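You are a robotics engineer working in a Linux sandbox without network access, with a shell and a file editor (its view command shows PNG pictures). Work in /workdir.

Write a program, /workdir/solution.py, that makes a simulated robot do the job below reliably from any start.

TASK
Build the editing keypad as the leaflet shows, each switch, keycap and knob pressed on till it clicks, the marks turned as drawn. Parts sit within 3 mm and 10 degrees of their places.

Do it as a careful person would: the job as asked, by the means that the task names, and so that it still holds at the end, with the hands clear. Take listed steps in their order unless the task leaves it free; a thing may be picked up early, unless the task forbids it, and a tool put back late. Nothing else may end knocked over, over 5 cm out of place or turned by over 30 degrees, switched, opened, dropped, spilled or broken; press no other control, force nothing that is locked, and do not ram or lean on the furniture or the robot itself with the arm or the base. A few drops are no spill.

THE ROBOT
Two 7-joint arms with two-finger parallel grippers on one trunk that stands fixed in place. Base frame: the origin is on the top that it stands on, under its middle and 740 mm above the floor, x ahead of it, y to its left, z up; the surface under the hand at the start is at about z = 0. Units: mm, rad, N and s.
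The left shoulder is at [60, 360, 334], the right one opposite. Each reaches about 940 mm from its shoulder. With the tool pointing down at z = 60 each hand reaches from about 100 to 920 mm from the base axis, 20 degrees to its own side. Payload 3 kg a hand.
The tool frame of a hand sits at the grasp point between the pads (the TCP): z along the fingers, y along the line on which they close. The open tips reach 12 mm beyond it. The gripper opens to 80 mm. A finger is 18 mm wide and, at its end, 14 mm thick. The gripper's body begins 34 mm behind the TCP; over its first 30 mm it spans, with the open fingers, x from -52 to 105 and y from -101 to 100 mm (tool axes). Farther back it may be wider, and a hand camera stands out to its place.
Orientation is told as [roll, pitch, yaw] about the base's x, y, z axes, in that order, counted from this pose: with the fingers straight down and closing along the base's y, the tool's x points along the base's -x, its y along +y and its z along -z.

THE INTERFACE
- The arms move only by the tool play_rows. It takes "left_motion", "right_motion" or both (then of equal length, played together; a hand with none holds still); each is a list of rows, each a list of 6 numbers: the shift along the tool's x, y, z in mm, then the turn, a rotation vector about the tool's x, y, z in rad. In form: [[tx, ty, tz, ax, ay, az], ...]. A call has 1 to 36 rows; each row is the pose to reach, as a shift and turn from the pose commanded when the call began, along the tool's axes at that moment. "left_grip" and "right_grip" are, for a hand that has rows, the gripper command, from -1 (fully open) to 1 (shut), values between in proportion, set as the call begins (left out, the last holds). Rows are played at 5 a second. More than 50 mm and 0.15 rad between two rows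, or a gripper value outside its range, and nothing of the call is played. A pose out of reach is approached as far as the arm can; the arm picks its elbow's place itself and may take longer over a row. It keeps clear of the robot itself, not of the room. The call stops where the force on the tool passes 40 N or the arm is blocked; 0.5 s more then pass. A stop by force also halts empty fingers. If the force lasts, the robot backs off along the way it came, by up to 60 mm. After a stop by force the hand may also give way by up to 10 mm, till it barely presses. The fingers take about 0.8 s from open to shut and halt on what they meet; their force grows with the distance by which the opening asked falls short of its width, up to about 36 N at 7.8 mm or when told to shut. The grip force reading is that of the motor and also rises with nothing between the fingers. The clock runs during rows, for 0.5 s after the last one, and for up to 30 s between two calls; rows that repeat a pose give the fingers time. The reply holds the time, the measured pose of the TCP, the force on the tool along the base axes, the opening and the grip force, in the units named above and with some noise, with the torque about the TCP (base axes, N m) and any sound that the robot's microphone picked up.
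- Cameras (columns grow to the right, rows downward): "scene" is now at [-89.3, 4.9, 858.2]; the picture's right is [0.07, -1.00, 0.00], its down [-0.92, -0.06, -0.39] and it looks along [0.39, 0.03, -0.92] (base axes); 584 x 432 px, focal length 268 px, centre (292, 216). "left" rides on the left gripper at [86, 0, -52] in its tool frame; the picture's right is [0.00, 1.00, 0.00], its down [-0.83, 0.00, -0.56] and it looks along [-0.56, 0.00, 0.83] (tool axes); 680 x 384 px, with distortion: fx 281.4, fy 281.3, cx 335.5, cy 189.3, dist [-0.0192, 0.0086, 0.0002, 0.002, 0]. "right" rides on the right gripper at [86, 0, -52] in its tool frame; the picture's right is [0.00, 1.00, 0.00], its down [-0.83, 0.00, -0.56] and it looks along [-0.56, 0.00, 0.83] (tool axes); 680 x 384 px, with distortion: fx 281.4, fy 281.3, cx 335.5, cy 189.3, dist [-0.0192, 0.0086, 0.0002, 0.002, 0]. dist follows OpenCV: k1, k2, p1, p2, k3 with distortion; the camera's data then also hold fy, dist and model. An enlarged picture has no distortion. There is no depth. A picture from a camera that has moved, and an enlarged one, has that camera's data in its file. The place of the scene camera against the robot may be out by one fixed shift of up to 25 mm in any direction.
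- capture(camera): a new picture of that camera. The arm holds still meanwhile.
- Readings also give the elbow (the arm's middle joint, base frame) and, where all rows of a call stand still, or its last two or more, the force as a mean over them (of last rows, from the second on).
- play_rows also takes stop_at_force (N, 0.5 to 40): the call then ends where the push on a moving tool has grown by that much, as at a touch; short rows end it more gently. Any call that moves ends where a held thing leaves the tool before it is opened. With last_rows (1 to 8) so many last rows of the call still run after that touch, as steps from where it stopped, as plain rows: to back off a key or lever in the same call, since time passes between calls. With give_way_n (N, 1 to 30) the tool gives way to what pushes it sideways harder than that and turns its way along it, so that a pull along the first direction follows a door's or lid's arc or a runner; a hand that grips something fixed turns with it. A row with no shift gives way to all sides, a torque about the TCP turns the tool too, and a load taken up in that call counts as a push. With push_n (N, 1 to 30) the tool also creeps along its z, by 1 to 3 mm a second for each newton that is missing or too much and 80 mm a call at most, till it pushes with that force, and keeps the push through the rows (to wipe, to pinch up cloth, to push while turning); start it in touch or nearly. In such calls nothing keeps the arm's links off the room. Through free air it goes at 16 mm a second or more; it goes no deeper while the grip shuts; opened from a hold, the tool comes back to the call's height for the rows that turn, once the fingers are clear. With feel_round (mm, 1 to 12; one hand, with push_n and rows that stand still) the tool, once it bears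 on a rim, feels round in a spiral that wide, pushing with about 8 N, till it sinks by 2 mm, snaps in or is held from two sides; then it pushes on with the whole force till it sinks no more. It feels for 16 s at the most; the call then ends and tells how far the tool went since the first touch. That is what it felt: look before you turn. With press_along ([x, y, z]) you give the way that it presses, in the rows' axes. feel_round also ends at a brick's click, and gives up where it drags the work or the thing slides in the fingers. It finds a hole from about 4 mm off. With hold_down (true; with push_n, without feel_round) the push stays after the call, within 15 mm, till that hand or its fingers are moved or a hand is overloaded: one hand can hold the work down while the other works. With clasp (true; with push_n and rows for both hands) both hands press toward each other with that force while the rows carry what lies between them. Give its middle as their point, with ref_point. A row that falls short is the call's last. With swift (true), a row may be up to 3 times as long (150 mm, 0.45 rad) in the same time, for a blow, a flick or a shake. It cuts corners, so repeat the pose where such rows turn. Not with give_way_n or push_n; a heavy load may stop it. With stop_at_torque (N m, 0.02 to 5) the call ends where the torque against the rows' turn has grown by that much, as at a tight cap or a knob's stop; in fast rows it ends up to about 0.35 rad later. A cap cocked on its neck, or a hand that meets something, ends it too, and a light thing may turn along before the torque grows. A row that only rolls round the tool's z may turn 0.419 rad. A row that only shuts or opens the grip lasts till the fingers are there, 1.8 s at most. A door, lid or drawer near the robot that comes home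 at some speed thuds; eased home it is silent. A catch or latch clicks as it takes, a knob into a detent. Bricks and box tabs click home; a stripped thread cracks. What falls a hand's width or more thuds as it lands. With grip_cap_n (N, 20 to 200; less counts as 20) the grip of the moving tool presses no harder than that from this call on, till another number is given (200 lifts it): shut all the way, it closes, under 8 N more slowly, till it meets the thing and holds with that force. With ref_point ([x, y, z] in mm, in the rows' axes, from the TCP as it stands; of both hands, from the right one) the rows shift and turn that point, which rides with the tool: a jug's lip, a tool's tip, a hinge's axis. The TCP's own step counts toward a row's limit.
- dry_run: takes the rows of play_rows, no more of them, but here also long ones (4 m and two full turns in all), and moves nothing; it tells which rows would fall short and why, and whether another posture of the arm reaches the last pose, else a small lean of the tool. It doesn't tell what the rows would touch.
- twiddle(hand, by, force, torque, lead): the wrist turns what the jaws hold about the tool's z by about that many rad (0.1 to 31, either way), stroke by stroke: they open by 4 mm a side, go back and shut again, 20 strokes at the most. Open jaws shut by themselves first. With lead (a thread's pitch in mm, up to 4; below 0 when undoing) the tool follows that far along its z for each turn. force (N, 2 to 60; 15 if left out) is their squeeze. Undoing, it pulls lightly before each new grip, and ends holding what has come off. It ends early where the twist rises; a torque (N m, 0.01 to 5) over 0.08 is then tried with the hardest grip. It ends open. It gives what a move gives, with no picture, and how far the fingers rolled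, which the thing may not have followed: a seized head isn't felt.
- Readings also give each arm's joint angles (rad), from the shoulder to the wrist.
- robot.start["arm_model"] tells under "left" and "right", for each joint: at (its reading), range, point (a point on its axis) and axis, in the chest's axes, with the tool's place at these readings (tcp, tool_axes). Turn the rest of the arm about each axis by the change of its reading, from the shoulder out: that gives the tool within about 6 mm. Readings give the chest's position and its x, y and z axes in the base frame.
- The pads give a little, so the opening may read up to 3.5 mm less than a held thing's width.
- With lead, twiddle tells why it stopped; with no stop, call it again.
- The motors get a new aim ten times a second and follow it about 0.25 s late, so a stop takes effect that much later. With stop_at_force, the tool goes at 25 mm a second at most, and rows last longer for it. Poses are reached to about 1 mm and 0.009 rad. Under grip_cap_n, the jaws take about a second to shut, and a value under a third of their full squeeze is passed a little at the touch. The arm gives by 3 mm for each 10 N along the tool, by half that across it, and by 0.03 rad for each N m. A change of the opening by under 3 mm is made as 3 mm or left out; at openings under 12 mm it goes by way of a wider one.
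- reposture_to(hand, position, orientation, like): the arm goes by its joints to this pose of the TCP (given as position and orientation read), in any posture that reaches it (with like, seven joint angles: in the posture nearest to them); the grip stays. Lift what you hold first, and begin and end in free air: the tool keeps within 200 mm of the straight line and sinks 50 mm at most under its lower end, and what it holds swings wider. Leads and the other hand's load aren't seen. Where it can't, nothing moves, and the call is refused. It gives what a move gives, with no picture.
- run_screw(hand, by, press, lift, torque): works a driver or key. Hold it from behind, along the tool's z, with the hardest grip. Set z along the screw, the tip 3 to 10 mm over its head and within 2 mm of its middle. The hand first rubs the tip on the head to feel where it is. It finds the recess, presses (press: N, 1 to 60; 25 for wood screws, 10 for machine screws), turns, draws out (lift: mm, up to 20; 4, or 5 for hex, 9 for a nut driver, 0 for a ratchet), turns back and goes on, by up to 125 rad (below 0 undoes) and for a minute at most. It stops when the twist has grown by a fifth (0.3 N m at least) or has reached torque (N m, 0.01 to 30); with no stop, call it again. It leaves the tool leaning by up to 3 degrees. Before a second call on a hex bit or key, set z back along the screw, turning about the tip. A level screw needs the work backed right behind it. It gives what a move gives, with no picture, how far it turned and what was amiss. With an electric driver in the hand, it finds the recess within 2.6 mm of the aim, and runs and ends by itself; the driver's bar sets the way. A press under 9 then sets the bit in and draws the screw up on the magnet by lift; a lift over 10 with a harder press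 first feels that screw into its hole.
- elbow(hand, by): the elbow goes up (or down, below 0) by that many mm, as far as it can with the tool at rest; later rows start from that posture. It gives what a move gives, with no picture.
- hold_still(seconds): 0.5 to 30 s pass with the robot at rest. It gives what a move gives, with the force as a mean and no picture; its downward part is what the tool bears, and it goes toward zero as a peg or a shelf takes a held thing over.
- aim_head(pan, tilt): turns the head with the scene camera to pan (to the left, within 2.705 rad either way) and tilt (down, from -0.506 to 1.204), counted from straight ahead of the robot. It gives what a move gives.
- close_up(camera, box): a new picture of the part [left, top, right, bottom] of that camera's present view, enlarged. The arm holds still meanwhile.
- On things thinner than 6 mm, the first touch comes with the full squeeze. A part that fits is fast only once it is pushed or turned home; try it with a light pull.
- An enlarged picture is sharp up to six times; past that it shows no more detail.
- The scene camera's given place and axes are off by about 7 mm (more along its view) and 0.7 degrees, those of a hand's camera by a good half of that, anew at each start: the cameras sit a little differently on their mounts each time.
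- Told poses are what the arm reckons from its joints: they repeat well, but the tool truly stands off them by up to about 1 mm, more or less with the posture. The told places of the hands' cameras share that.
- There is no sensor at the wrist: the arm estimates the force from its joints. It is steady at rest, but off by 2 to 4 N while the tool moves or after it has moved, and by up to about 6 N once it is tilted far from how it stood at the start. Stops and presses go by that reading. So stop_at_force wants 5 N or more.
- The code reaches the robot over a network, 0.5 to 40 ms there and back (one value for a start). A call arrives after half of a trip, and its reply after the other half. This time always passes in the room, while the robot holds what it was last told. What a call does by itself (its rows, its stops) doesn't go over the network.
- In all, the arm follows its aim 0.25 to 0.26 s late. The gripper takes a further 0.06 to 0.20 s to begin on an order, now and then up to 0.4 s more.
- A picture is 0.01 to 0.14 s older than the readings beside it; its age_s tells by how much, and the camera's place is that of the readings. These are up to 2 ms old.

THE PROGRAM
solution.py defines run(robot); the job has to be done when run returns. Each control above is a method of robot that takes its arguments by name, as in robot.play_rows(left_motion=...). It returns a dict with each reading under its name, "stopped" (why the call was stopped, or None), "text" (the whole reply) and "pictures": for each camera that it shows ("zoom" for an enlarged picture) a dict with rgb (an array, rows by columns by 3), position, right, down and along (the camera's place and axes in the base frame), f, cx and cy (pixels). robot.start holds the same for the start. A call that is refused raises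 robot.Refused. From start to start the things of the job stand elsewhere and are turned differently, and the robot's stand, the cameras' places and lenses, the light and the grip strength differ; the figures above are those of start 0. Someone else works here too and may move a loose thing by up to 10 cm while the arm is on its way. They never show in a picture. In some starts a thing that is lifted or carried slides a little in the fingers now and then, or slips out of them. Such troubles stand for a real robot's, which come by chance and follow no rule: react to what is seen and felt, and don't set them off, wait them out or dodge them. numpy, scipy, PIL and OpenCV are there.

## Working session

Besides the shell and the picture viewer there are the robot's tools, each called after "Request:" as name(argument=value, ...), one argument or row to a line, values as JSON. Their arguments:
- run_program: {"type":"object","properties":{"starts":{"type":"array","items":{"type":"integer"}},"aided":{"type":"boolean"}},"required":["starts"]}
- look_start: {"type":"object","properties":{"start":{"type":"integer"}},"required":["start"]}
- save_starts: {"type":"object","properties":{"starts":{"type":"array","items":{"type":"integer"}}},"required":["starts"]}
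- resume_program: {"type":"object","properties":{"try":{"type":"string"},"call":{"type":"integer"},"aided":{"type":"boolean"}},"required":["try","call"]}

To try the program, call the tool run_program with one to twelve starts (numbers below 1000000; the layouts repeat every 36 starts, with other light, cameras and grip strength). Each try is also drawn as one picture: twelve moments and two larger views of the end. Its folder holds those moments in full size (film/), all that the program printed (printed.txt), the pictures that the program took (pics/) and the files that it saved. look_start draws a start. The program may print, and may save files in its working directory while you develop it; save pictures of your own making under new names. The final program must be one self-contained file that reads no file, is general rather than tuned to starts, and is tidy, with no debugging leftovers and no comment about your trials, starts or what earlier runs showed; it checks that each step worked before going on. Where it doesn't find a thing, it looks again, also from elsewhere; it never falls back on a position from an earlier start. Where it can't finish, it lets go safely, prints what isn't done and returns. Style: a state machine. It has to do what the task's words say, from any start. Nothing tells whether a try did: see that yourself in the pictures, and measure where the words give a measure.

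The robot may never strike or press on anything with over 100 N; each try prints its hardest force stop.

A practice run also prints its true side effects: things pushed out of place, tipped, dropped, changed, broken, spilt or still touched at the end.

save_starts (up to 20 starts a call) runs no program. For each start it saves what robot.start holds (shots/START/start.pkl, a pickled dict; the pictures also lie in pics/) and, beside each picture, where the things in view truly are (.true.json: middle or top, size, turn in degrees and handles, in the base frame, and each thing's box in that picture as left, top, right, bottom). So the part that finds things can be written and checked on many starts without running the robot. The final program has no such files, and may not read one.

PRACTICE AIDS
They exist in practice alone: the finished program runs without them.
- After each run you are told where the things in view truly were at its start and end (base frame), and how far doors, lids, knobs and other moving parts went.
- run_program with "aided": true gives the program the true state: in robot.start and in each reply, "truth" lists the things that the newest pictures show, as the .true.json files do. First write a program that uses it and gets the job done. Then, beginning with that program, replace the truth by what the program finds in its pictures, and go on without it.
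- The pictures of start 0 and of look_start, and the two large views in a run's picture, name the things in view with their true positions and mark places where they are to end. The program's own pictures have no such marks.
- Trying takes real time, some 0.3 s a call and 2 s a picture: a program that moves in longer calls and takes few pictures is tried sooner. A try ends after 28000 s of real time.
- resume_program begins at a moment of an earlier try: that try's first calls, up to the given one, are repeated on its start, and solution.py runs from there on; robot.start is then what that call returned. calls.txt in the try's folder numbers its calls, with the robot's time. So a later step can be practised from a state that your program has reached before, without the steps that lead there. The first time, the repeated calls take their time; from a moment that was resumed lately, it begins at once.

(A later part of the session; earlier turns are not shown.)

```bash
cd /workdir && wc -l src/*.py && ls runs | tail -30
```

```text
   137 src/10_geometry.py
   118 src/20_kit.py
   176 src/30_vision.py
   250 src/40_finding.py
    92 src/45_fallen.py
   282 src/50_arms.py
   219 src/60_bench.py
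   233 src/70_plans.py
   203 src/75_crew.py
   423 src/80_builder.py
  2133 total
037_start224
037_start225
037_start227
037_start230
037_start232
037_start235
038_start219
038_start227
038_start252
038_start253
038_start254
038_start256
038_start257
038_start259
038_start262
038_start264
038_start267
038_start269
039_start252
039_start256
039_start258
039_start259
039_start260
039_start261
039_start264
039_start265
039_start266
039_start268
039_start270
039_start271
```

```bash
cd /workdir && cat src/80_builder.py
```

```text
# ---------------------------------------------------------------- the state machine

IN_HAND = np.array([1.5, 1.5, 1.0, 0.015, 0.015, 0.05])
# For the first and the later searches: the faintest suspect that is followed up, and the poorest fit that is believed.
STANDARDS = ((0.15, 0.7), (0.08, 0.6), (0.04, 0.48))
PATIENCE = 24  # how many plans in a row may fail to fill a slot


class Builder(Crew):
    """Each state does one step, checks it, and returns the next state."""

    def __init__(self, robot):
        super().__init__(robot)
        self.job, self.fresh, self.clue = None, [], (HIDDEN_ZONE, False)
        self.plans, self.searches, self.surveys = 0, 0, 0

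    def run(self):
        state, after_errors = self.clear_view, [self.recover] * 3 + [self.finish, None]
        while state:
            log(state.__name__, max(arm.time for arm in self.arms))  #DBG
            if max(arm.time for arm in self.arms) > TIME_CAP and state == self.choose: state = self.finish  #DBG
            try:
                state = state()
            except (self.robot.Refused, ArithmeticError, ValueError) as error:
                print(f"The step {state.__name__} broke off: {error}")
                print(__import__("traceback").format_exc())  #DBG
                state = after_errors.pop(0)
        undone = [slot.name for slot in self.bench.empty_slots()]
        print("Not done: " + ", ".join(undone) if undone else "The keypad is built.")

    def setback(self, at, state):
        self.planner.setbacks.append(at)
        return state

    # ---- getting to know the bench

    def clear_view(self):
        """Draws the hands back over the leaflet's top and parks them out of the scene camera's way,
        the left one clear of the wall beside the table."""
        left, right = self.arms
        self.plans += 1
        if not all(arm.draw_back(LEAFLET_HEIGHT + TIPS + 17) for arm in self.arms):
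            return self.clear_view if self.plans < 4 else None
        self.plans = 0
        right.reposture(right.park)
        self.robot.aim_head(pan=0.0, tilt=1.2)
        self.bench.right_edge = find_edge(self.scene())
        left.park[1] = min(left.park[1], self.bench.right_edge + TABLE_WIDTH - 75)
        left.reposture(left.park)
        return self.find_case

    def find_case(self):
        """Finds the case with the scene camera and then with a hand's, and learns from it how both sit."""
        self.use(None)
        self.plans += 1
        bench, whole, shape = self.bench, self.scene(), case_shape(self.bench.slots)
        bench.leaflet = find_leaflet(whole) or bench.leaflet
        for guess in guess_case(whole, np.array([280.0, 60.0]), (220, 360)):
            bench.case, box = guess, zoom_box(whole, guess(at_height(CASE_RIM, PLATE_Z)), 15)
            before = fit_case(self.scene(box), shape, [guess], 20.0)
            if (before or self.plans > 1) and self.look_at_case():
                break
        else:
            return self.find_case if self.plans < 4 else self.finish
        self.use(None)
        close = self.scene(box)
        after = before and fit_case(close, shape, [before], 20.0)
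        fixed = after and apart(before, after) < 2 and calibrate([(close, after)], shape, bench.case, SCENE_LEEWAY)
        if not fixed or np.linalg.norm(fixed[0][:3]) > 50:
            return self.find_case if self.plans < 4 else self.survey
        self.scene_fix = fixed[0]
        whole = self.scene()
        bench.right_edge, leaflet = find_edge(whole), find_leaflet(whole)
        if leaflet:
            bench.leaflet, bench.leaflet_margin = leaflet, 9.0
        log("    scene", bench.right_edge, self.scene_fix[:3], np.degrees(self.scene_fix[3:]), "leaflet", leaflet and (leaflet.p, float(np.degrees(leaflet.yaw))))  #DBG
        return self.survey

    def survey(self):
        """Looks the whole table over, and forgets what was thought to be there or to be out of reach."""
        self.bench.parts, self.bench.daring = [], 2.0 * self.surveys
        self.surveys, self.searches = self.surveys + 1, 0
        self.calibrate_hands()
        self.scan_table()
        for planner in self.planners.values():
            planner.setbacks.clear()
        return self.choose

    def search(self):
        """Looks for the missing parts. One that turns out to sit in its slot only needs a push."""
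        bench, known = self.bench, list(self.bench.parts)
        self.searches = 0 if self.hunt(*self.clue, *STANDARDS[self.searches]) else self.searches + 1
        self.clue = (self.clue[0], False)
        self.fresh = [part for part in bench.parts if part not in known]
        for part, slot in itertools.product(self.fresh, bench.empty_slots()):
            if bench.sits_in(part, slot):
                bench.parts.remove(part)
                for arm in self.arms_for(part.middle):
                    for goal in self.planners[arm].over_slot(slot, bench.case):
                        if self.use(arm) and self.go(goal):
                            self.job = Job(part, Grip(goal, part.kind.width), goal, slot)
                            return self.push_home
        return self.choose

    # ---- planning

    def in_reach(self, slots, case, margin=0.0):
        """Whether some hand gets at each of these slots of a case at this pose."""
        return all(any(planner.over_slot(slot, case, margin) for planner in self.planners.values()) for slot in slots)

    def steps_left(self, part, pose):
        """How many shifts a part at this pose needs before it can be fitted: none if a hand can take it straight
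        to its slot, one if a hand can take it squarely at all, else two."""
        moved, planners = Part(part.kind, pose, part.score), self.planners.values()
        if not moved.standing or not any(any(planner.takes(moved, part)) for planner in planners):
            return 2
        return 0 if any(any(planner.placings(moved, self.bench.empty_slots(), part)) for planner in planners) else 1

    def drawback(self, part, bound=3):
        """A function that tells how bad it is to leave a part at a pose; with `bound` steps left, it won't do."""
        @functools.lru_cache(None)
        def standing_at(x, y, yaw):
            steps = self.steps_left(part, Pose.flat(x, y, 0, yaw))
            return 6 * steps if steps < bound else np.inf

        return lambda pose: standing_at(*pose.p[:2].round(), round(pose.yaw, 1)) if pose.R[2, 2] > 0.98 else 0

    def shifts(self, parts, cases=(), to_fit=False):
        """The choices of moving one of these parts to a free spot; if that is `to_fit` it, to a better one."""
        for part in parts:
            drawback = self.drawback(part, max(1, self.steps_left(part, part.pose)) if to_fit else 3)
            yield functools.partial(Planner.shifting, part=part, spots=self.bench.free_spots(part, cases),
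                                    drawback=drawback)

    def slides(self, places):
        """The choices of sliding the case to one of these places that is in reach, or of clearing its way."""
        bench = self.bench
        for margin in (20, 5):
            targets = (case for case in places if self.in_reach(bench.empty_slots(), case, margin))
            for target in sorted(itertools.islice(targets, 10), key=lambda case: len(bench.in_the_way(case))):
                if bench.in_the_way(target):
                    yield from self.shifts(bench.in_the_way(target), [target])
                else:
                    yield functools.partial(Planner.sliding, target=target)

    def clearings(self, part):
        """The choices that make room for a hand at a part: moving other parts aside, or else the case."""
        def leaves_room(case, points):
            return min(clearances(points, [(KEYPAD_BODY, case)])) > 0

        bench, planners = self.bench, self.planners.values()
        ways = (sweep(grip.at, grip.gape, True) for grip in part_grips(part)
                if any(planner.reaches(grip.at) for planner in planners) and bench.hand_room(grip.at, grip.gape) > 0)
        ways = [points[points[:, 2] < 66] for points in ways if bench.fixed_room(points) > 0]
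        log("    stuck", part.kind.name, part.middle, len(ways))  #DBG
        blockers = [bench.blockers(points, part) for points in ways if leaves_room(bench.case, points)]
        yield from self.shifts(min(filter(None, blockers), key=len, default=[]))
        if part.bottom < 3 and len(blockers) < 0.7 * len(ways):
            ways = ways[::len(ways) // 12 + 1]
            yield from self.slides([case for case in bench.case_places()
                                    if all(leaves_room(case, points) for points in ways)])

    def choices(self):
        """What could be done next, the most pressing first, each as a function that gives a planner's jobs."""
        bench = self.bench
        slots = [slot for slot in bench.next_slots() if self.in_reach([slot], bench.case)]
        fallen = [part for part in bench.parts if not part.standing]
        wanted = [part for part in bench.parts if part.standing and any(slot.kind is part.kind for slot in slots)]
        yield from self.shifts(fallen + bench.neighbours(fallen))
        if not self.in_reach(bench.empty_slots(), bench.case):
            yield from self.slides(list(bench.case_places()))
        yield functools.partial(Planner.fitting, parts=wanted, slots=slots)
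        yield from self.shifts(wanted, to_fit=True)
        yield from self.shifts(bench.neighbours(wanted))
        for part in fallen + wanted:
            yield from self.clearings(part)

    def choose(self):
        """Picks the next job and the arm for it."""
        bench = self.bench
        self.plans += 1
        if not bench.empty_slots() or self.plans > PATIENCE:
            return self.finish
        if bench.missing() and self.searches < len(STANDARDS) and all(part.standing for part in bench.parts):
            return self.search
        for choice in self.choices():
            costs = {arm: job.cost + 0.7 * (arm is not self.arm) for arm in self.arms_for(bench.case.p)
                     for job in itertools.islice(choice(self.planners[arm]), 1)}
            for arm in sorted(costs, key=costs.get):
                self.job = self.use(arm) and self.planner.first_possible(choice(self.planner))
                if self.job:
                    log("  JOB", arm.side, self.job.part.kind.name if self.job.part else "case", self.job.grip.at, "->", self.job.slot and self.job.slot.name, self.job.goal, len(self.job.way))  #DBG
                    return self.approach if self.job.part else self.slide
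        return self.survey if self.surveys < 4 else self.finish

    # ---- moving things

    def close_on(self, grip):
        """Lowers the fingers round a thing and shuts them; tells whether they hold it."""
        arm = self.arm
        if not (arm.move(backed(grip.at, 24), step=15) and arm.creep(grip.at, (10, 0), (1.2, 1.2, 0.5))):
            if arm.pose.p[2] - grip.at[2] > 2:
                return False
            arm.move(at_level(arm.at, arm.pose.p[2] + 0.7))
        arm.grip(0)
        log("    gripped", arm.pose.p[2] - grip.at[2], arm.width)  #DBG
        rode_up = arm.pose.p[2] - grip.at[2] > 3.5
        return arm.holding and 0.65 * grip.width < arm.width < grip.opening - 3 and not rode_up

    def release(self, height=CARRY):
        self.arm.grip(self.job.grip.opening)
        self.arm.rise(height)

    def slide(self):
        """Takes the case by its shafts and slides it over the table."""
        arm, job, before = self.arm, self.job, self.bench.case
        there = arm.move(*job.way, rest=1, opening=job.grip.gape) and self.measure_case(arm.look())
        if there and apart(before, self.bench.case) > 3:
            return self.choose
        if there and self.close_on(job.grip):
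            arm.move(raised(arm.at, 1.5))
            arm.move(raised(job.goal, 1.5), rest=1, step=5, stop_at_force=18)
            arm.touch_down(job.goal[2] + 0.5)
            moved = arm.pose @ pose_of(job.grip.at).inverse() @ before
            self.bench.case = Pose.flat(*moved.p[:2], before.p[2], moved.yaw)
        self.release(90)
        self.look_at_case()
        for each in self.arms:
            each.calibrated = False
        self.calibrate_hands()
        return self.setback(job.grip.at, self.choose)

    def approach(self):
        """Goes over the part and looks whether it is still there."""
        arm, job, bench, part, planned = self.arm, self.job, self.bench, self.job.part, self.job.grip.at
        if not arm.move(*job.way, rest=1, opening=job.grip.gape):
            return self.setback(job.grip.at, self.choose)
        found = part.standing and bench.recognise(arm.look([part.middle], 32), part)
        if found and not found.standing:
            return self.choose
        if found:
            log("    seen", found.pose.p - part.pose.p, found.score)  #DBG
            job.follow(found)
        elif part.standing and part not in self.fresh:
            log("    not there")  #DBG
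            return self.lose
        for at in (job.grip.at, planned):
            if apart(pose_of(at), pose_of(job.grip.at), 10) < 2 and not arm.trouble([at]):
                job.grip.at = at
                if bench.room(at, job.grip.gape, job.part) > -1:
                    return self.take
        return self.setback(planned, self.choose)

    def take(self):
        arm, job = self.arm, self.job
        if not self.close_on(job.grip):
            self.release()
            return self.lose
        job.held = arm.pose.inverse() @ job.part.pose
        job.held.p[1] = job.grip.holding(job.part.pose).p[1]
        self.bench.forget(job.part)
        return self.carry

    def lose(self):
        """The part isn't where it was thought to be, and the ones next to it may have been moved as well."""
        for part in [self.job.part] + self.bench.neighbours([self.job.part]):
            self.bench.forget(part)
        self.clue = (self.job.part.middle, True)
        return self.setback(self.job.grip.at, self.choose)

    def carry(self):
        arm, job = self.arm, self.job
        if arm.rise(hover(arm.at)[2]) and (arm.slouches or not self.planner.way(job.goal)):
            self.go_ready()
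        if arm.stopped or not self.go(job.goal, step=25) or not arm.holding:
            return self.mishap
        return self.aim if job.slot else self.set_down

    def mishap(self):
        """The part has left the fingers, or can't be brought to its goal."""
        arm, job = self.arm, self.job
        arm.move(arm.at, rest=2)
        log("    MISHAP", arm.width, arm.pose.p)  #DBG
        if not arm.holding:
            self.clue = (arm.pose.p * (1, 1, 0), False)
            arm.move(at_level(arm.at, max(100, arm.at[2])))
            return self.choose
        self.planner.setbacks.append(job.goal)
        job.slot, job.tries = None, job.tries + 1
        if job.tries > 9:
            job.goal = at_level(arm.at, job.grip.at[2])
            return self.set_down
        spots, drawback = self.bench.free_spots(job.part), self.drawback(job.part)
        goals = self.planner.landings(job.part, job.held, job.grip.opening, job.goal[4], spots, drawback)
        job.goal = next((goal for goal in goals if self.planner.way(goal)), job.grip.at)
        return self.carry

    def set_down(self):
        """Lowers the part till it touches, lets go and looks how it stands."""
        arm, job = self.arm, self.job
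        if arm.creep(job.goal, (6,), 3.0):
            arm.touch_down(job.goal[2] - 0.3)
        if arm.pose.p[2] > job.goal[2] + 9 and job.tries < 9:
            return self.mishap
        middle = (arm.pose @ job.held)(job.part.kind.middle)
        self.release()
        self.fresh = self.bench.note(arm.look([middle], 32), middle, (40, 40))
        self.clue = self.clue if self.fresh else (middle, True)
        log("    set down", middle, [(part.kind.name, part.pose.p) for part in self.fresh])  #DBG
        return self.choose

    # ---- fitting a part

    def aim(self):
        """Measures how the part sits in the fingers and where its slot is, and brings the two together."""
        arm, job, slot, kind = self.arm, self.job, self.job.slot, self.job.slot.kind
        view = arm.look([arm.pose(job.held.p) + 6 * UP], 15)
        pose, edges = fit([view], kind.shape, view.tool @ job.held, IN_HAND, (2.5, 1.2, 0.6, 0.5))
        held = view.tool.inverse() @ pose
        log("    held", held.p - job.held.p, np.degrees(job.held.step_to(held)[3:]), agreement(edges, pose, kind is not KNOB), agreement(edges, pose, False), held.p)  #DBG
        if likeness(kind, pose, edges) < 0.67 or pose.tilt > 0.08 or abs(held.p[0]) > 4:
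            return self.mishap
        view = arm.look()
        view.screens.append((kind.body, pose))
        if not (self.measure_case(view) or job.case_seen):
            job.case_seen = self.look_at_case()
            return self.carry if job.case_seen and arm.holding else self.mishap
        case, job.case_seen, job.tries = self.bench.case, False, job.tries + 1
        yaw = arm.pose.yaw + wrap(case.yaw - (pose if kind.period else arm.pose).yaw, kind.period or np.pi)
        job.goal = stance(case((*slot.home.p[:2], slot.rim)) - tool_pose((0, 0, 0), yaw)(held.p), yaw)
        if job.tries > 5 or self.bench.room(job.goal, job.grip.opening) < -0.5 or arm.trouble([job.goal]):
            return self.mishap
        if apart(pose_of(hover(job.goal)), arm.pose) > 15:
            return self.carry
        job.held = held
        if not arm.move(raised(job.goal, 9), step=15):
            return self.mishap
        arm.creep(job.goal, (6, 4, 2), (0.45, 0.45, 1.0), held.p)
        return self.press if arm.holding and arm.pose.p[2] < job.goal[2] + 4 else self.mishap

    def press(self):
        """Sets the part on its slot with a light touch, rubs it into the opening if need be, and pushes.
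        The fingers meet the plate before a switch is home, so that is only started here."""
        arm, job, slot = self.arm, self.job, self.job.slot
        rim, partly = job.goal[2], slot.kind is SWITCH
        depth = min(2.6, job.held.p[2] - TIPS - 0.6) if partly else slot.rim - slot.home.p[2] + 1.5

        def entered():
            return arm.clicked or arm.pose.p[2] < rim - depth

        arm.clicked = False
        arm.touch_down(rim - 5)
        log("    touch", rim - arm.pose.p[2], arm.clicked, depth)  #DBG
        for radius, force in ((0, 22), (1.2, 25), (2.3, 28), (3.4, 31)):
            if (radius or partly) and arm.holding and not entered():
                arm.circle(min(rim - min(depth + 2, 4), arm.pose.p[2] - 1), radius)
                log("    circle", rim - arm.pose.p[2], arm.clicked, arm.force, arm.pose.p[:2] - job.goal[:2])  #DBG
            if not partly and arm.holding and not entered() and arm.pose.p[2] < rim - 1.1:
                arm.touch_down(rim - depth - 0.55 * force, force)
                log("    push", rim - arm.pose.p[2], arm.clicked, arm.force)  #DBG
        if not entered():
            job.tries += 1
            return self.aim if arm.rise(hover(job.goal)[2]) and arm.holding else self.mishap
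        job.goal[:2] = arm.pose.p[:2]
        if not arm.clicked:
            arm.move(at_level(job.goal, arm.pose.p[2] + 0.6))
        self.release(CARRY if arm.clicked else rim + slot.kind.top - slot.kind.tips + 2)
        return self.check if arm.clicked else self.push_home

    def push_home(self):
        """Pushes on top of the part with the shut fingers till it clicks."""
        arm, job, slot = self.arm, self.job, self.job.slot
        home = self.bench.case.p[2] + slot.home.p[2] + slot.kind.top + TIPS
        arm.clicked = False
        arm.move(at_level(job.goal, home + 6), step=15)
        arm.grip(0)
        for force in (22, 32):
            if not arm.clicked:
                arm.touch_down(home - 14, force)
                log("    home", arm.pose.p[2] - home, arm.clicked, arm.force)  #DBG
                level = arm.pose.p[2]
                arm.rise(home + 3)
        arm.move(at_level(arm.at, CARRY + 10), rest=1, opening=job.grip.opening)
        if arm.clicked or level < home + 0.7:
            return self.check
        self.clue = (self.bench.middle_of(slot), True)
        return self.choose

    def check(self):
        """Looks whether the part sits in its slot as the leaflet shows. In doubt, it finds the case anew
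        and looks from other sides."""
        bench, slot = self.bench, self.job.slot
        slot.filled = True
        if not bench.shows(self.arm.look([bench.middle_of(slot)], 20), slot):
            views = self.views_of(bench.middle_of(slot), 85, 20, 3) if self.look_at_case() else []
            slot.filled, self.clue = any(bench.shows(view, slot) for view in views), (bench.middle_of(slot), True)
        if slot.filled:
            self.plans, self.surveys, bench.daring = 0, 1, 0.0
        return self.choose

    # ---- stopping

    def recover(self):
        """Takes up the work afresh after a step has broken off."""
        self.finish()
        return self.survey if self.surveys else self.clear_view

    def finish(self):
        """Puts down whatever is still held and takes the hands away."""
        arm = self.arm
        if arm and arm.holding:
            if self.job.part:
                self.go(self.job.grip.at)
            arm.touch_down(self.job.grip.at[2])
            self.release()
        self.use(None)
        return None


def run(robot):
    Builder(robot).run()
```

```bash
cd /workdir && cat src/75_crew.py src/60_bench.py
```

```text
# ---------------------------------------------------------------- looking round

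HAND_LEEWAY = np.array([4, 4, 7, 0.01, 0.01, 0.01, 10, 10, 1.0, 0.002, 0.002, 0.05])
SCENE_LEEWAY = np.array([20, 20, 20, 0.012, 0.012, 0.012, 0.01, 0.01, 0.01, 1e-5, 1e-5, 1e-5])
# The height, the yaw from the shoulder's bearing, and the pitch of the tool for each picture of a calibration.
CALIBRATION_STANCES = ((160, 0, 0), (100, 1.5, 0), (90, 0, 0.5), (110, 0, -0.35), (150, -1.5, 0), (90, -2.9, 0))
HIDDEN_ZONE = np.array([220.0, 400.0, 0.0])  # the left shoulder stands between this and the scene camera


class Crew:
    """The two arms, of which one works while the other is parked, and the looks that they take at the bench."""

    def __init__(self, robot):
        self.robot = robot
        self.arms = [Arm(robot, "left"), Arm(robot, "right")]
        self.bench = Bench([arm.shoulder for arm in self.arms])
        self.planners = {arm: Planner(arm, self.bench) for arm in self.arms}
        self.arm, self.scene_fix = None, np.zeros(6)

    @property
    def planner(self):
        return self.planners[self.arm]

    def arms_for(self, point):
        """The working arm first, and alone while it holds something; else the one at the handier distance."""
        arms = [self.arm] if self.arm and self.arm.holding else self.arms
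        return sorted(arms, key=lambda arm: (arm is not self.arm, abs(np.linalg.norm(arm.shoulder - point[:2]) - 430)))

    def go(self, goal, **options):
        """Brings the working arm over a stance; tells whether it got there."""
        way = self.planner.way(goal)
        return bool(way) and self.arm.move(*way, rest=1, **options)

    def go_ready(self):
        """Brings the working arm to the middle of the table, with its elbow up."""
        arm = self.arm
        arm.rise()
        havens = arm.ready, np.r_[arm.ready[:3], arm.at[3:]], arm.porch(arm.bearing(arm.at), arm.at[3], arm.ready[2])
        if not any(self.go(at) for at in havens):
            arm.move(at_level(arm.at, arm.ready[2]))
        arm.reposture(arm.ready)

    def use(self, arm):
        """Parks the working arm and brings in this one, or none; tells whether there is one fit for work."""
        if self.arm and (arm is not self.arm or arm.slouches):
            self.go_ready()
        if arm is not self.arm:
            if self.arm:
                self.arm.reposture(self.arm.park)
            self.arm = arm
            if arm:
                arm.reposture(arm.ready)
        return bool(arm) and (arm.calibrated or self.calibrate_hand() or self.calibrate_hand(35, -0.3))

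    def scene(self, box=None):
        if box is None:
            return View(self.robot.capture(camera="scene")["pictures"]["scene"], self.scene_fix)
        return View(self.robot.close_up(camera="scene", box=box)["pictures"]["zoom"], self.scene_fix)

    def views_of(self, point, height, margin, count):
        """Up to `count` pictures of `margin` mm round a point, from different sides and this high over it."""
        for arm in self.arms_for(point):
            for at in self.planners[arm].viewpoints(point, point[2] + height):
                if not (count and self.use(arm)):
                    break
                if self.go(at, opening=None if arm.holding else 80):
                    count -= 1
                    yield arm.look([point], margin)

    def measure_case(self, view, height=1.0, tilt=0.002):
        """Finds the case in a picture, where it was or else, if it shows whole, anywhere near.
        Returns the pose at which it shows."""
        shape, case = case_shape(self.bench.slots), self.bench.case
        found = fit_case(view, shape, [case], height, tilt)
        if not found:
            guesses = [guess for guess in guess_case(view, case.p, (110, 110)) if shows_sockets(view, guess)]
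            found = fit_case(view, shape, guesses, height, tilt)
        if found:
            log("    case", found.p, float(np.degrees(found.yaw)), found.p - case.p)  #DBG
            self.bench.case = Pose.flat(*found.p, found.yaw)
        return found

    def look_at_case(self):
        return any(self.measure_case(view) for view in self.views_of(self.bench.case.p, 170, 300, 4))

    def views_of_case(self, higher, turned):
        """Pictures of the case from the working hand in the calibration stances, changed by this height and yaw."""
        arm, case = self.arm, self.bench.case
        offsets = np.vstack([(0, 0), disc(45, 8), disc(90, 12), disc(135, 12)])
        for z, yaw, pitch in CALIBRATION_STANCES:
            yaw = arm.bearing(case.p) + arm.sign * (yaw + turned)
            stances = [stance((*case.p[:2] + offset, z + higher), yaw, pitch) for offset in offsets]
            if arm.slouches:
                self.go_ready()
            if any(self.go(at, opening=80) for at in self.planner.lookouts(stances, case)[:5]):
                yield arm.look()

    def calibrate_hand(self, higher=0.0, turned=0.0):
        """Learns from pictures of the case how the working hand's camera sits. What one pass over them has learnt
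        helps the next to find the case in more of them."""
        arm, bench, views = self.arm, self.bench, list(self.views_of_case(higher, turned))
        for scatter in (45, 20, 6):
            sightings = [(view, self.measure_case(view, 8.0, 0.01)) for view in views]
            sightings = [(view, seen) for view, seen in sightings if seen]
            poses = [seen for _, seen in sightings]
            case = min(poses, key=lambda pose: sum(apart(pose, other) for other in poses), default=bench.case)
            sightings = [(view, seen) for view, seen in sightings if apart(case, seen) < scatter]
            level = Pose.flat(*case.p[:2], 0, case.yaw)
            fixed = sightings and calibrate(sightings, case_shape(bench.slots), level, HAND_LEEWAY)
            fix, case = fixed or (arm.fix, level)
            log("    fix", arm.side, len(sightings), fix[:3], np.degrees(fix[3:]), case.p, float(np.degrees(case.yaw)), float(np.degrees(case.tilt)), bool(fixed))  #DBG
            bench.case = Pose.flat(*case.p, case.yaw)
            for view in views:
                view.camera = view.told.nudged(fix)
        if len(sightings) > 2:
            arm.fix = fix
        arm.calibrated = arm.fix.any()
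        return arm.calibrated

    def calibrate_hands(self):
        """Gives each hand's camera its first calibration, which works best while there is little on the case."""
        for arm in self.arms_for(self.bench.case.p):
            if not arm.fix.any():
                self.use(arm)

    def scan_table(self):
        """Goes over the table piece by piece with the scene camera, taking in the standing parts.
        Returns the places where others may lie."""
        self.use(None)
        bench, whole, size = self.bench, self.scene(), np.array([104, 77])
        self.measure_case(self.scene(zoom_box(whole, bench.case(at_height(CASE_RIM, PLATE_Z)), 60)))
        corners = whole.project(at_height(rectangle(-30, 600, -460, 600), 0))
        low, high = np.maximum(corners.min(0), 0), np.minimum(corners.max(0), whole.size)
        views = [self.scene([int(value) for value in (*corner, *corner + size)])
                 for corner in grid(low, high - size, size - 12)]
        for view in views:
            bench.note(view, *footprint(view))
        log("    parts", [(part.kind.name[:5], *map(int, part.pose.p[:2])) for part in bench.parts], [kind.name for kind in bench.missing()])  #DBG
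        return [suspect for view in views for suspect in bench.suspects(view, *footprint(view), 4.0)]

    def scan_round(self, point, height, half, count):
        """Like scan_table, round one point and with the hands' cameras."""
        suspects = []
        for view in self.views_of(point, height, half, count):
            self.bench.note(view, point, (half, half))
            if not self.bench.missing():
                return []
            suspects += self.bench.suspects(view, point, (half, half))
        return suspects

    def scans(self, lost_at, sure):
        """The suspects of one scan after another, the most promising scans first."""
        self.look_at_case()
        yield [(1.0, lost_at)] * sure
        yield self.scan_round(lost_at, 135, 140, 1)
        yield self.scan_round(self.bench.case((0, 0, PLATE_Z)), 100, 120, 3)
        yield self.scan_table()
        spots = at_height(grid((40, -380), (480, 520), 150), 0)
        for spot in [HIDDEN_ZONE] + sorted(spots, key=lambda spot: np.linalg.norm(spot - lost_at)):
            yield self.scan_round(spot, 135, 120, 1)

    def examine(self, point, poorest):
        """Looks closely at a suspect place and takes in what lies there; tells whether that was a missing part."""
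        bench, lack, views, odd = self.bench, len(self.bench.missing()), [], []
        near = np.vstack([point, bench.vacant(point + grid((-21, -21, -15), (21, 21, 21), 3))])
        for view in self.views_of(point, 85, 38, 3):
            bench.note(view, point, (25, 25))
            if len(bench.missing()) < lack:
                return True
            odd.append(bench.oddness(view, point, 50, 1.5).at(near))
            log("      odd", odd[-1].max())  #DBG
            view.screens += bench.solids()
            views.append(view)
        if len(views) < 2:
            return False
        parts, kinds = [], {kind.group: kind for kind in bench.missing()}.values()
        # What lies squarely on a slot hardly looks odd, as its outline is much like that of what is under it.
        for centre in [near[np.sum(odd, 0).argmax()]] + [point] * bool(point[2] > PLATE_Z):
            middles = bench.vacant(centre + grid((-9, -9, -9), (9, 9, 9), 1))
            parts += [find_fallen(views, centre, middles, kind) for kind in kinds if len(middles)]
        log("      examined", point, centre, [(part.kind.name, part.middle, round(part.bottom, 1), round(np.degrees(np.arccos(part.pose.R[2, 2]))), round(part.score, 2)) for part in parts])  #DBG
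        parts = [part for part in parts if part.score > poorest and bench.supports(part)]
        if parts:
            bench.add([max(parts, key=lambda part: part.score)])
        return bool(parts)

    def hunt(self, lost_at, sure, faintest, poorest):
        """Looks for the missing parts till one turns up; tells whether one did. It starts at `lost_at`,
        and with a close look if it is `sure` of that place."""
        lack, examined = len(self.bench.missing()), []
        for suspects in self.scans(lost_at, sure):
            if len(self.bench.missing()) < lack:
                return True
            suspects = sorted(suspects, key=lambda suspect: -suspect[0])
            log("    suspects", [(round(s, 2), *map(int, p)) for s, p in suspects[:6]])  #DBG
            for strength, point in suspects[:5]:
                if strength > faintest and all(np.linalg.norm(point - other) > 18 for other in examined):
                    examined.append(point)
                    if self.examine(point, poorest):
                        return True
        return False


# ---------------------------------------------------------------- the bench

ARM_FOOT = prism(np.vstack([disc(75), rectangle(-155, 9, -96, 96)]), -1, SHOULDER_Z)
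MAST = prism(disc(52), -1, 800)
# The robot keeps its hands out of a barrel round the base of each arm: heights, and the radius at each.
KEEP_OUT = (15, 33, 70, 130), (78, 94, 95, 89)


def clearances(points, things):
    """By how much the points clear each of these low (solid, pose) pairs."""
    low = points[points[:, 2] < 66]
    for body, pose in things:
        near = low[np.linalg.norm(low - pose(body.middle), axis=1) < body.radius + 3]
        yield body.gap(pose.inverse()(near)) - 0.7 if len(near) else np.inf


class Bench:
    """What is known of the things on the table, and how much room they leave."""

    def __init__(self, shoulders):
        self.slots, self.parts, self.case, self.leaflet = make_slots(), [], None, None
        self.feet = [(ARM_FOOT, np.r_[shoulder, 0]) for shoulder in shoulders] + [(MAST, np.zeros(3))]
        self.posts = [(shoulder, 100.0) for shoulder in shoulders] + [(np.zeros(2), 50.0)]
        self.barrels = [shoulder + (6.5, -6 * np.sign(shoulder[1])) for shoulder in shoulders]
        self.leaflet_margin, self.right_edge = 45.0, TABLE_AREA[0, 1]
        self.daring = 0.0  # how much nearer than usual a hand may go to the barrels, and twice that to the leaflet

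    @property
    def wall(self):
        return self.leaflet.p[0] + LEAFLET_DEPTH if self.leaflet else TABLE_AREA[1, 0]

    def keypad(self):
        """The case and all that is on it, as (solid, pose) pairs."""
        return ([(body, self.case) for body in (CASE_BODY, *SHAFT_BODIES)]
                + [(slot.kind.body, self.case @ slot.home) for slot in self.slots if slot.filled])

    def screens(self):
        return self.keypad() + [(LEAFLET_BODY, self.leaflet)] * bool(self.leaflet)

    def solids(self):
        """All known things, as (solid, pose) pairs; the case itself comes first."""
        return self.screens() + [(part.kind.body, part.pose) for part in self.parts]

    def ceilings(self, points):
        """How high the underside of a part can rest at each of these places."""
        return np.where(CASE_BODY.gaps(self.case.inverse()(at_height(points[:, :2], 1))) < 8, 46, 3)

    def vacant(self, points):
        """Those of the points that could be the middle of a part."""
        gaps = [solid.gaps(pose.inverse()(points)) for solid, pose in self.solids() if solid not in SHAFT_BODIES]
        return points[np.min(gaps + [points[:, 2] - 2.5, self.ceilings(points) + 13 - points[:, 2]], 0) > 1.5]

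    def supports(self, part):
        """Whether there is something under a part that it can rest on."""
        return -2.5 < part.bottom < self.ceilings(part.middle[None])[0]

    def middle_of(self, slot):
        return (self.case @ slot.home)(slot.kind.middle)

    def sits_in(self, part, slot):
        off = np.abs(part.pose.p - self.case(slot.home.p))
        return part.kind is slot.kind and part.pose.R[2, 2] > 0.98 and np.all(off < (6, 6, 2))

    def shows(self, view, slot):
        """Whether a view shows the part of a slot in its place, with its mark turned the right way."""
        marks, home = slot.kind.shape.marks, self.case @ slot.home
        pose, edges = fit([view], Shape([], marks) if marks else slot.kind.shape, home,
                          np.array([2, 2, 0.05, 1e-5, 1e-5, 0.1]), (4, 2, 1, 0.5))
        log("    after", home.step_to(pose)[:3], float(np.degrees(home.step_to(pose)[5])), agreement(edges, pose, bool(marks)))  #DBG
        return agreement(edges, pose, bool(marks)) > 0.6 and apart(home, pose, 20) < 5

    def oddness(self, view, centre, half, slack):
        eye = self.case.inverse()(view.camera.p)
        walls = [wall for wall in CASE_WALLS if (eye - wall.middle)[:2] @ wall.middle[:2] > 0]
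        known = self.solids()[1:] + [(detail, self.case) for detail in walls + CASE_DETAILS]
        return Oddness(view, centre, half, known, slack)

    def suspects(self, view, centre, half, slack=2.0):
        """(strength, point) wherever the view shows what may be an unknown part, on the table or on the case."""
        points = at_height(grid(centre[:2] - half, centre[:2] + half, 4), 8)
        points = points[self.on_table(points)]
        points[CASE_BODY.gaps(self.case.inverse()(points)) < 0, 2] += PLATE_Z + 2
        points = points[~view.hidden(points, [(CASE_BODY, self.case)])]
        strengths, found = self.oddness(view, np.r_[centre[:2], 8], np.add(half, 25), slack).at(points), []
        while len(points) and strengths.max() > 0.03:
            found.append((strengths.max(), points[strengths.argmax()]))
            strengths[np.linalg.norm(points - found[-1][1], axis=1) < 25] = 0
        return found + self.covered(view)

    def covered(self, view):
        """(strength, point) at each socket where the view fails to show the hole, or the mark of what sits in it."""
        shape = case_shape(self.slots)
        case = view.inside(view.project(self.case.p)) and fit_case(view, shape, [self.case], 2.0, 0.005)
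        if not case:
            return []
        edges = Edges(view, shape, case)
        edges.measure(case, 0.8)
        marks = [edges.marked & edges.in_view & np.all(np.abs(edges.points[:, :2] - spot) < 10, 1) for spot in SOCKETS]
        return [(0.7 - edges.support(case, mark), case(edges.points[mark].mean(0) + 6 * UP))
                for mark in marks if mark.sum() > 11]

    def add(self, found):
        """Takes in new sightings. They replace what was known at their places, and of the same keycap."""
        def outdates(new, old):
            return np.linalg.norm(old.middle - new.middle) < 14 or new.kind is old.kind and new.kind in KEYCAPS

        self.parts = found + [old for old in self.parts if not any(outdates(new, old) for new in found)]

    def forget(self, part):
        self.parts = [other for other in self.parts if other is not part]

    def note(self, view, centre, half):
        """Takes in the standing parts that a view shows within `half` of `centre`, and returns them."""
        found = [part for part in find_parts(view, centre, half) if self.on_table(part.pose.p)
                 and not view.hidden(part.pose([(0, 0, part.kind.face)]), self.screens() + view.screens, 3.0)[0]]
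        self.add(found)
        return found

    def recognise(self, view, part):
        """A standing part as a view shows it now, or None if it is gone."""
        found = [new for new in self.note(view, part.middle, (45, 45))
                 if new.kind is part.kind and np.linalg.norm(new.middle - part.middle) < 14]
        if not found:
            pose, edges = fit([view], part.kind.shape, part.pose, reaches=(2.5, 1.2, 0.6, 0.5))
            new = Part(part.kind, pose, likeness(part.kind, pose, edges))
            found = [oriented(new, [view])] if borne_out(new, view) else []
            self.add(found)
        return found[0] if found else None

    def on_table(self, points):
        """Which of the points lie over the table, and not over the robot."""
        points = points[..., :2]
        low, high = (TABLE_AREA[0, 0], self.right_edge + 20), (self.wall - 20, self.right_edge + TABLE_WIDTH - 60)
        return np.all([np.all((points > low) & (points < high), -1)]
                      + [np.linalg.norm(points - post, axis=-1) > 0.9 * radius for post, radius in self.posts], 0)

    def fixed_room(self, points):
        """By how much the points clear the table, the robot, the leaflet and the walls behind and to the left."""
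        gaps = [points[:, 2].min(), self.right_edge + TABLE_WIDTH + 50 - points[:, 1].max()]
        gaps += [foot.gap(points - place) for foot, place in self.feet]
        radii = np.interp(points[:, 2], *KEEP_OUT) - self.daring
        gaps += [(np.linalg.norm(points[:, :2] - barrel, axis=1) - radii).min() for barrel in self.barrels]
        if self.leaflet:
            gaps.append(LEAFLET_BODY.gap(self.leaflet.inverse()(points)) - self.leaflet_margin + 2 * self.daring)
            gaps.append(self.wall - points[:, 0].max() - self.leaflet_margin)
        return min(gaps)

    def hand_room(self, at, opening):
        """By how much the hand in a stance clears the fixed things."""
        return self.fixed_room(pose_of(at)(hand_points(opening)))

    def room(self, at, opening, spare=None):
        """By how much the hand clears everything in a stance and on its way down to it. With a part to `spare`,
        that doesn't count, and there has to be nothing else between the fingers."""
        gap = self.hand_room(at, opening)
        if gap < -1:
            return gap
        points = sweep(at, opening, bool(spare))
        things = self.keypad() + [(part.kind.body, part.pose) for part in self.parts if part is not spare]
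        return min(self.fixed_room(points), *clearances(points, things))

    def blockers(self, points, spare):
        """The loose parts, but for one to `spare`, that any of these points would meet."""
        others = [part for part in self.parts if part is not spare]
        gaps = clearances(points, [(part.kind.body, part.pose) for part in others])
        return [part for part, gap in zip(others, gaps) if gap < 0]

    def free_spots(self, spare, cases=()):
        """Places for a part; first those with plenty of room round them and in easy reach of both arms.
        `cases` are further poses of the case to keep away from."""
        spots = grid((180, -340), (440, 480), 10)
        gaps = [(np.linalg.norm(spots - post, axis=1) - 2 * radius - 120) / 4 for post, radius in self.posts]
        gaps.append(8 - np.maximum(np.abs(spots[:, 1] - 20) - 280, 0) / 8)
        gaps += [np.linalg.norm(spots - part.middle[:2], axis=1) - 48 for part in self.parts + [spare]]
        gaps += [CASE_BODY.gaps(case.inverse()(at_height(spots, 1))) - 60 for case in (self.case, *cases)]
        if self.leaflet:
            gaps.append(LEAFLET_BODY.gaps(self.leaflet.inverse()(at_height(spots, 1))) - 85)
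        merit = np.minimum(np.min(gaps, 0), 8) - 0.02 * np.linalg.norm(spots - spare.middle[:2], axis=1)
        chosen = []
        while len(chosen) < 24 and len(spots):
            chosen.append(spots[merit.argmax()])
            others = np.linalg.norm(spots - chosen[-1], axis=1) > 55
            spots, merit = spots[others], merit[others]
        return chosen

    def neighbours(self, parts):
        return [other for other in self.parts
                if other not in parts and any(np.linalg.norm(other.middle - part.middle) < 45 for part in parts)]

    def case_places(self):
        """Other poses on the table that the case could be slid to, the least different first."""
        steps = grid((-90, -90, -0.45), (90, 90, 0.45), (15, 15, 0.15))
        for x, y, yaw in sorted(steps, key=lambda step: np.linalg.norm(step * (1, 1, 100)))[1:]:
            case = Pose.flat(*self.case.p + (x, y, 0), self.case.yaw + yaw)
            if self.fixed_room(case(at_height(grid(-CASE_HALF, CASE_HALF, 20), PLATE_Z))) > 10:
                yield case

    def in_the_way(self, case):
        """The loose parts that the case would meet on its way to this pose."""
        step = self.case.step_to(case)
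        poses = [self.case.nudged(share * step) for share in (0.25, 0.5, 0.75, 1)]
        middles = np.reshape([part.middle for part in self.parts], (-1, 3))
        now, *later = (CASE_BODY.gaps(pose.inverse()(middles)) for pose in [self.case] + poses)
        return list(itertools.compress(self.parts, np.min(later, 0) < np.minimum(now - 1, 20)))

    def empty_slots(self):
        return [slot for slot in self.slots if not slot.filled]

    def next_slots(self):
        """The empty slots of the first step of the leaflet that isn't done."""
        empty = self.empty_slots()
        return [slot for slot in empty if slot.kind.group == empty[0].kind.group]

    def missing(self):
        """The kinds of the parts that are needed and not known, one entry for each such part."""
        needed = collections.Counter(slot.kind for slot in self.empty_slots())
        return list((needed - collections.Counter(part.kind for part in self.parts)).elements())
```

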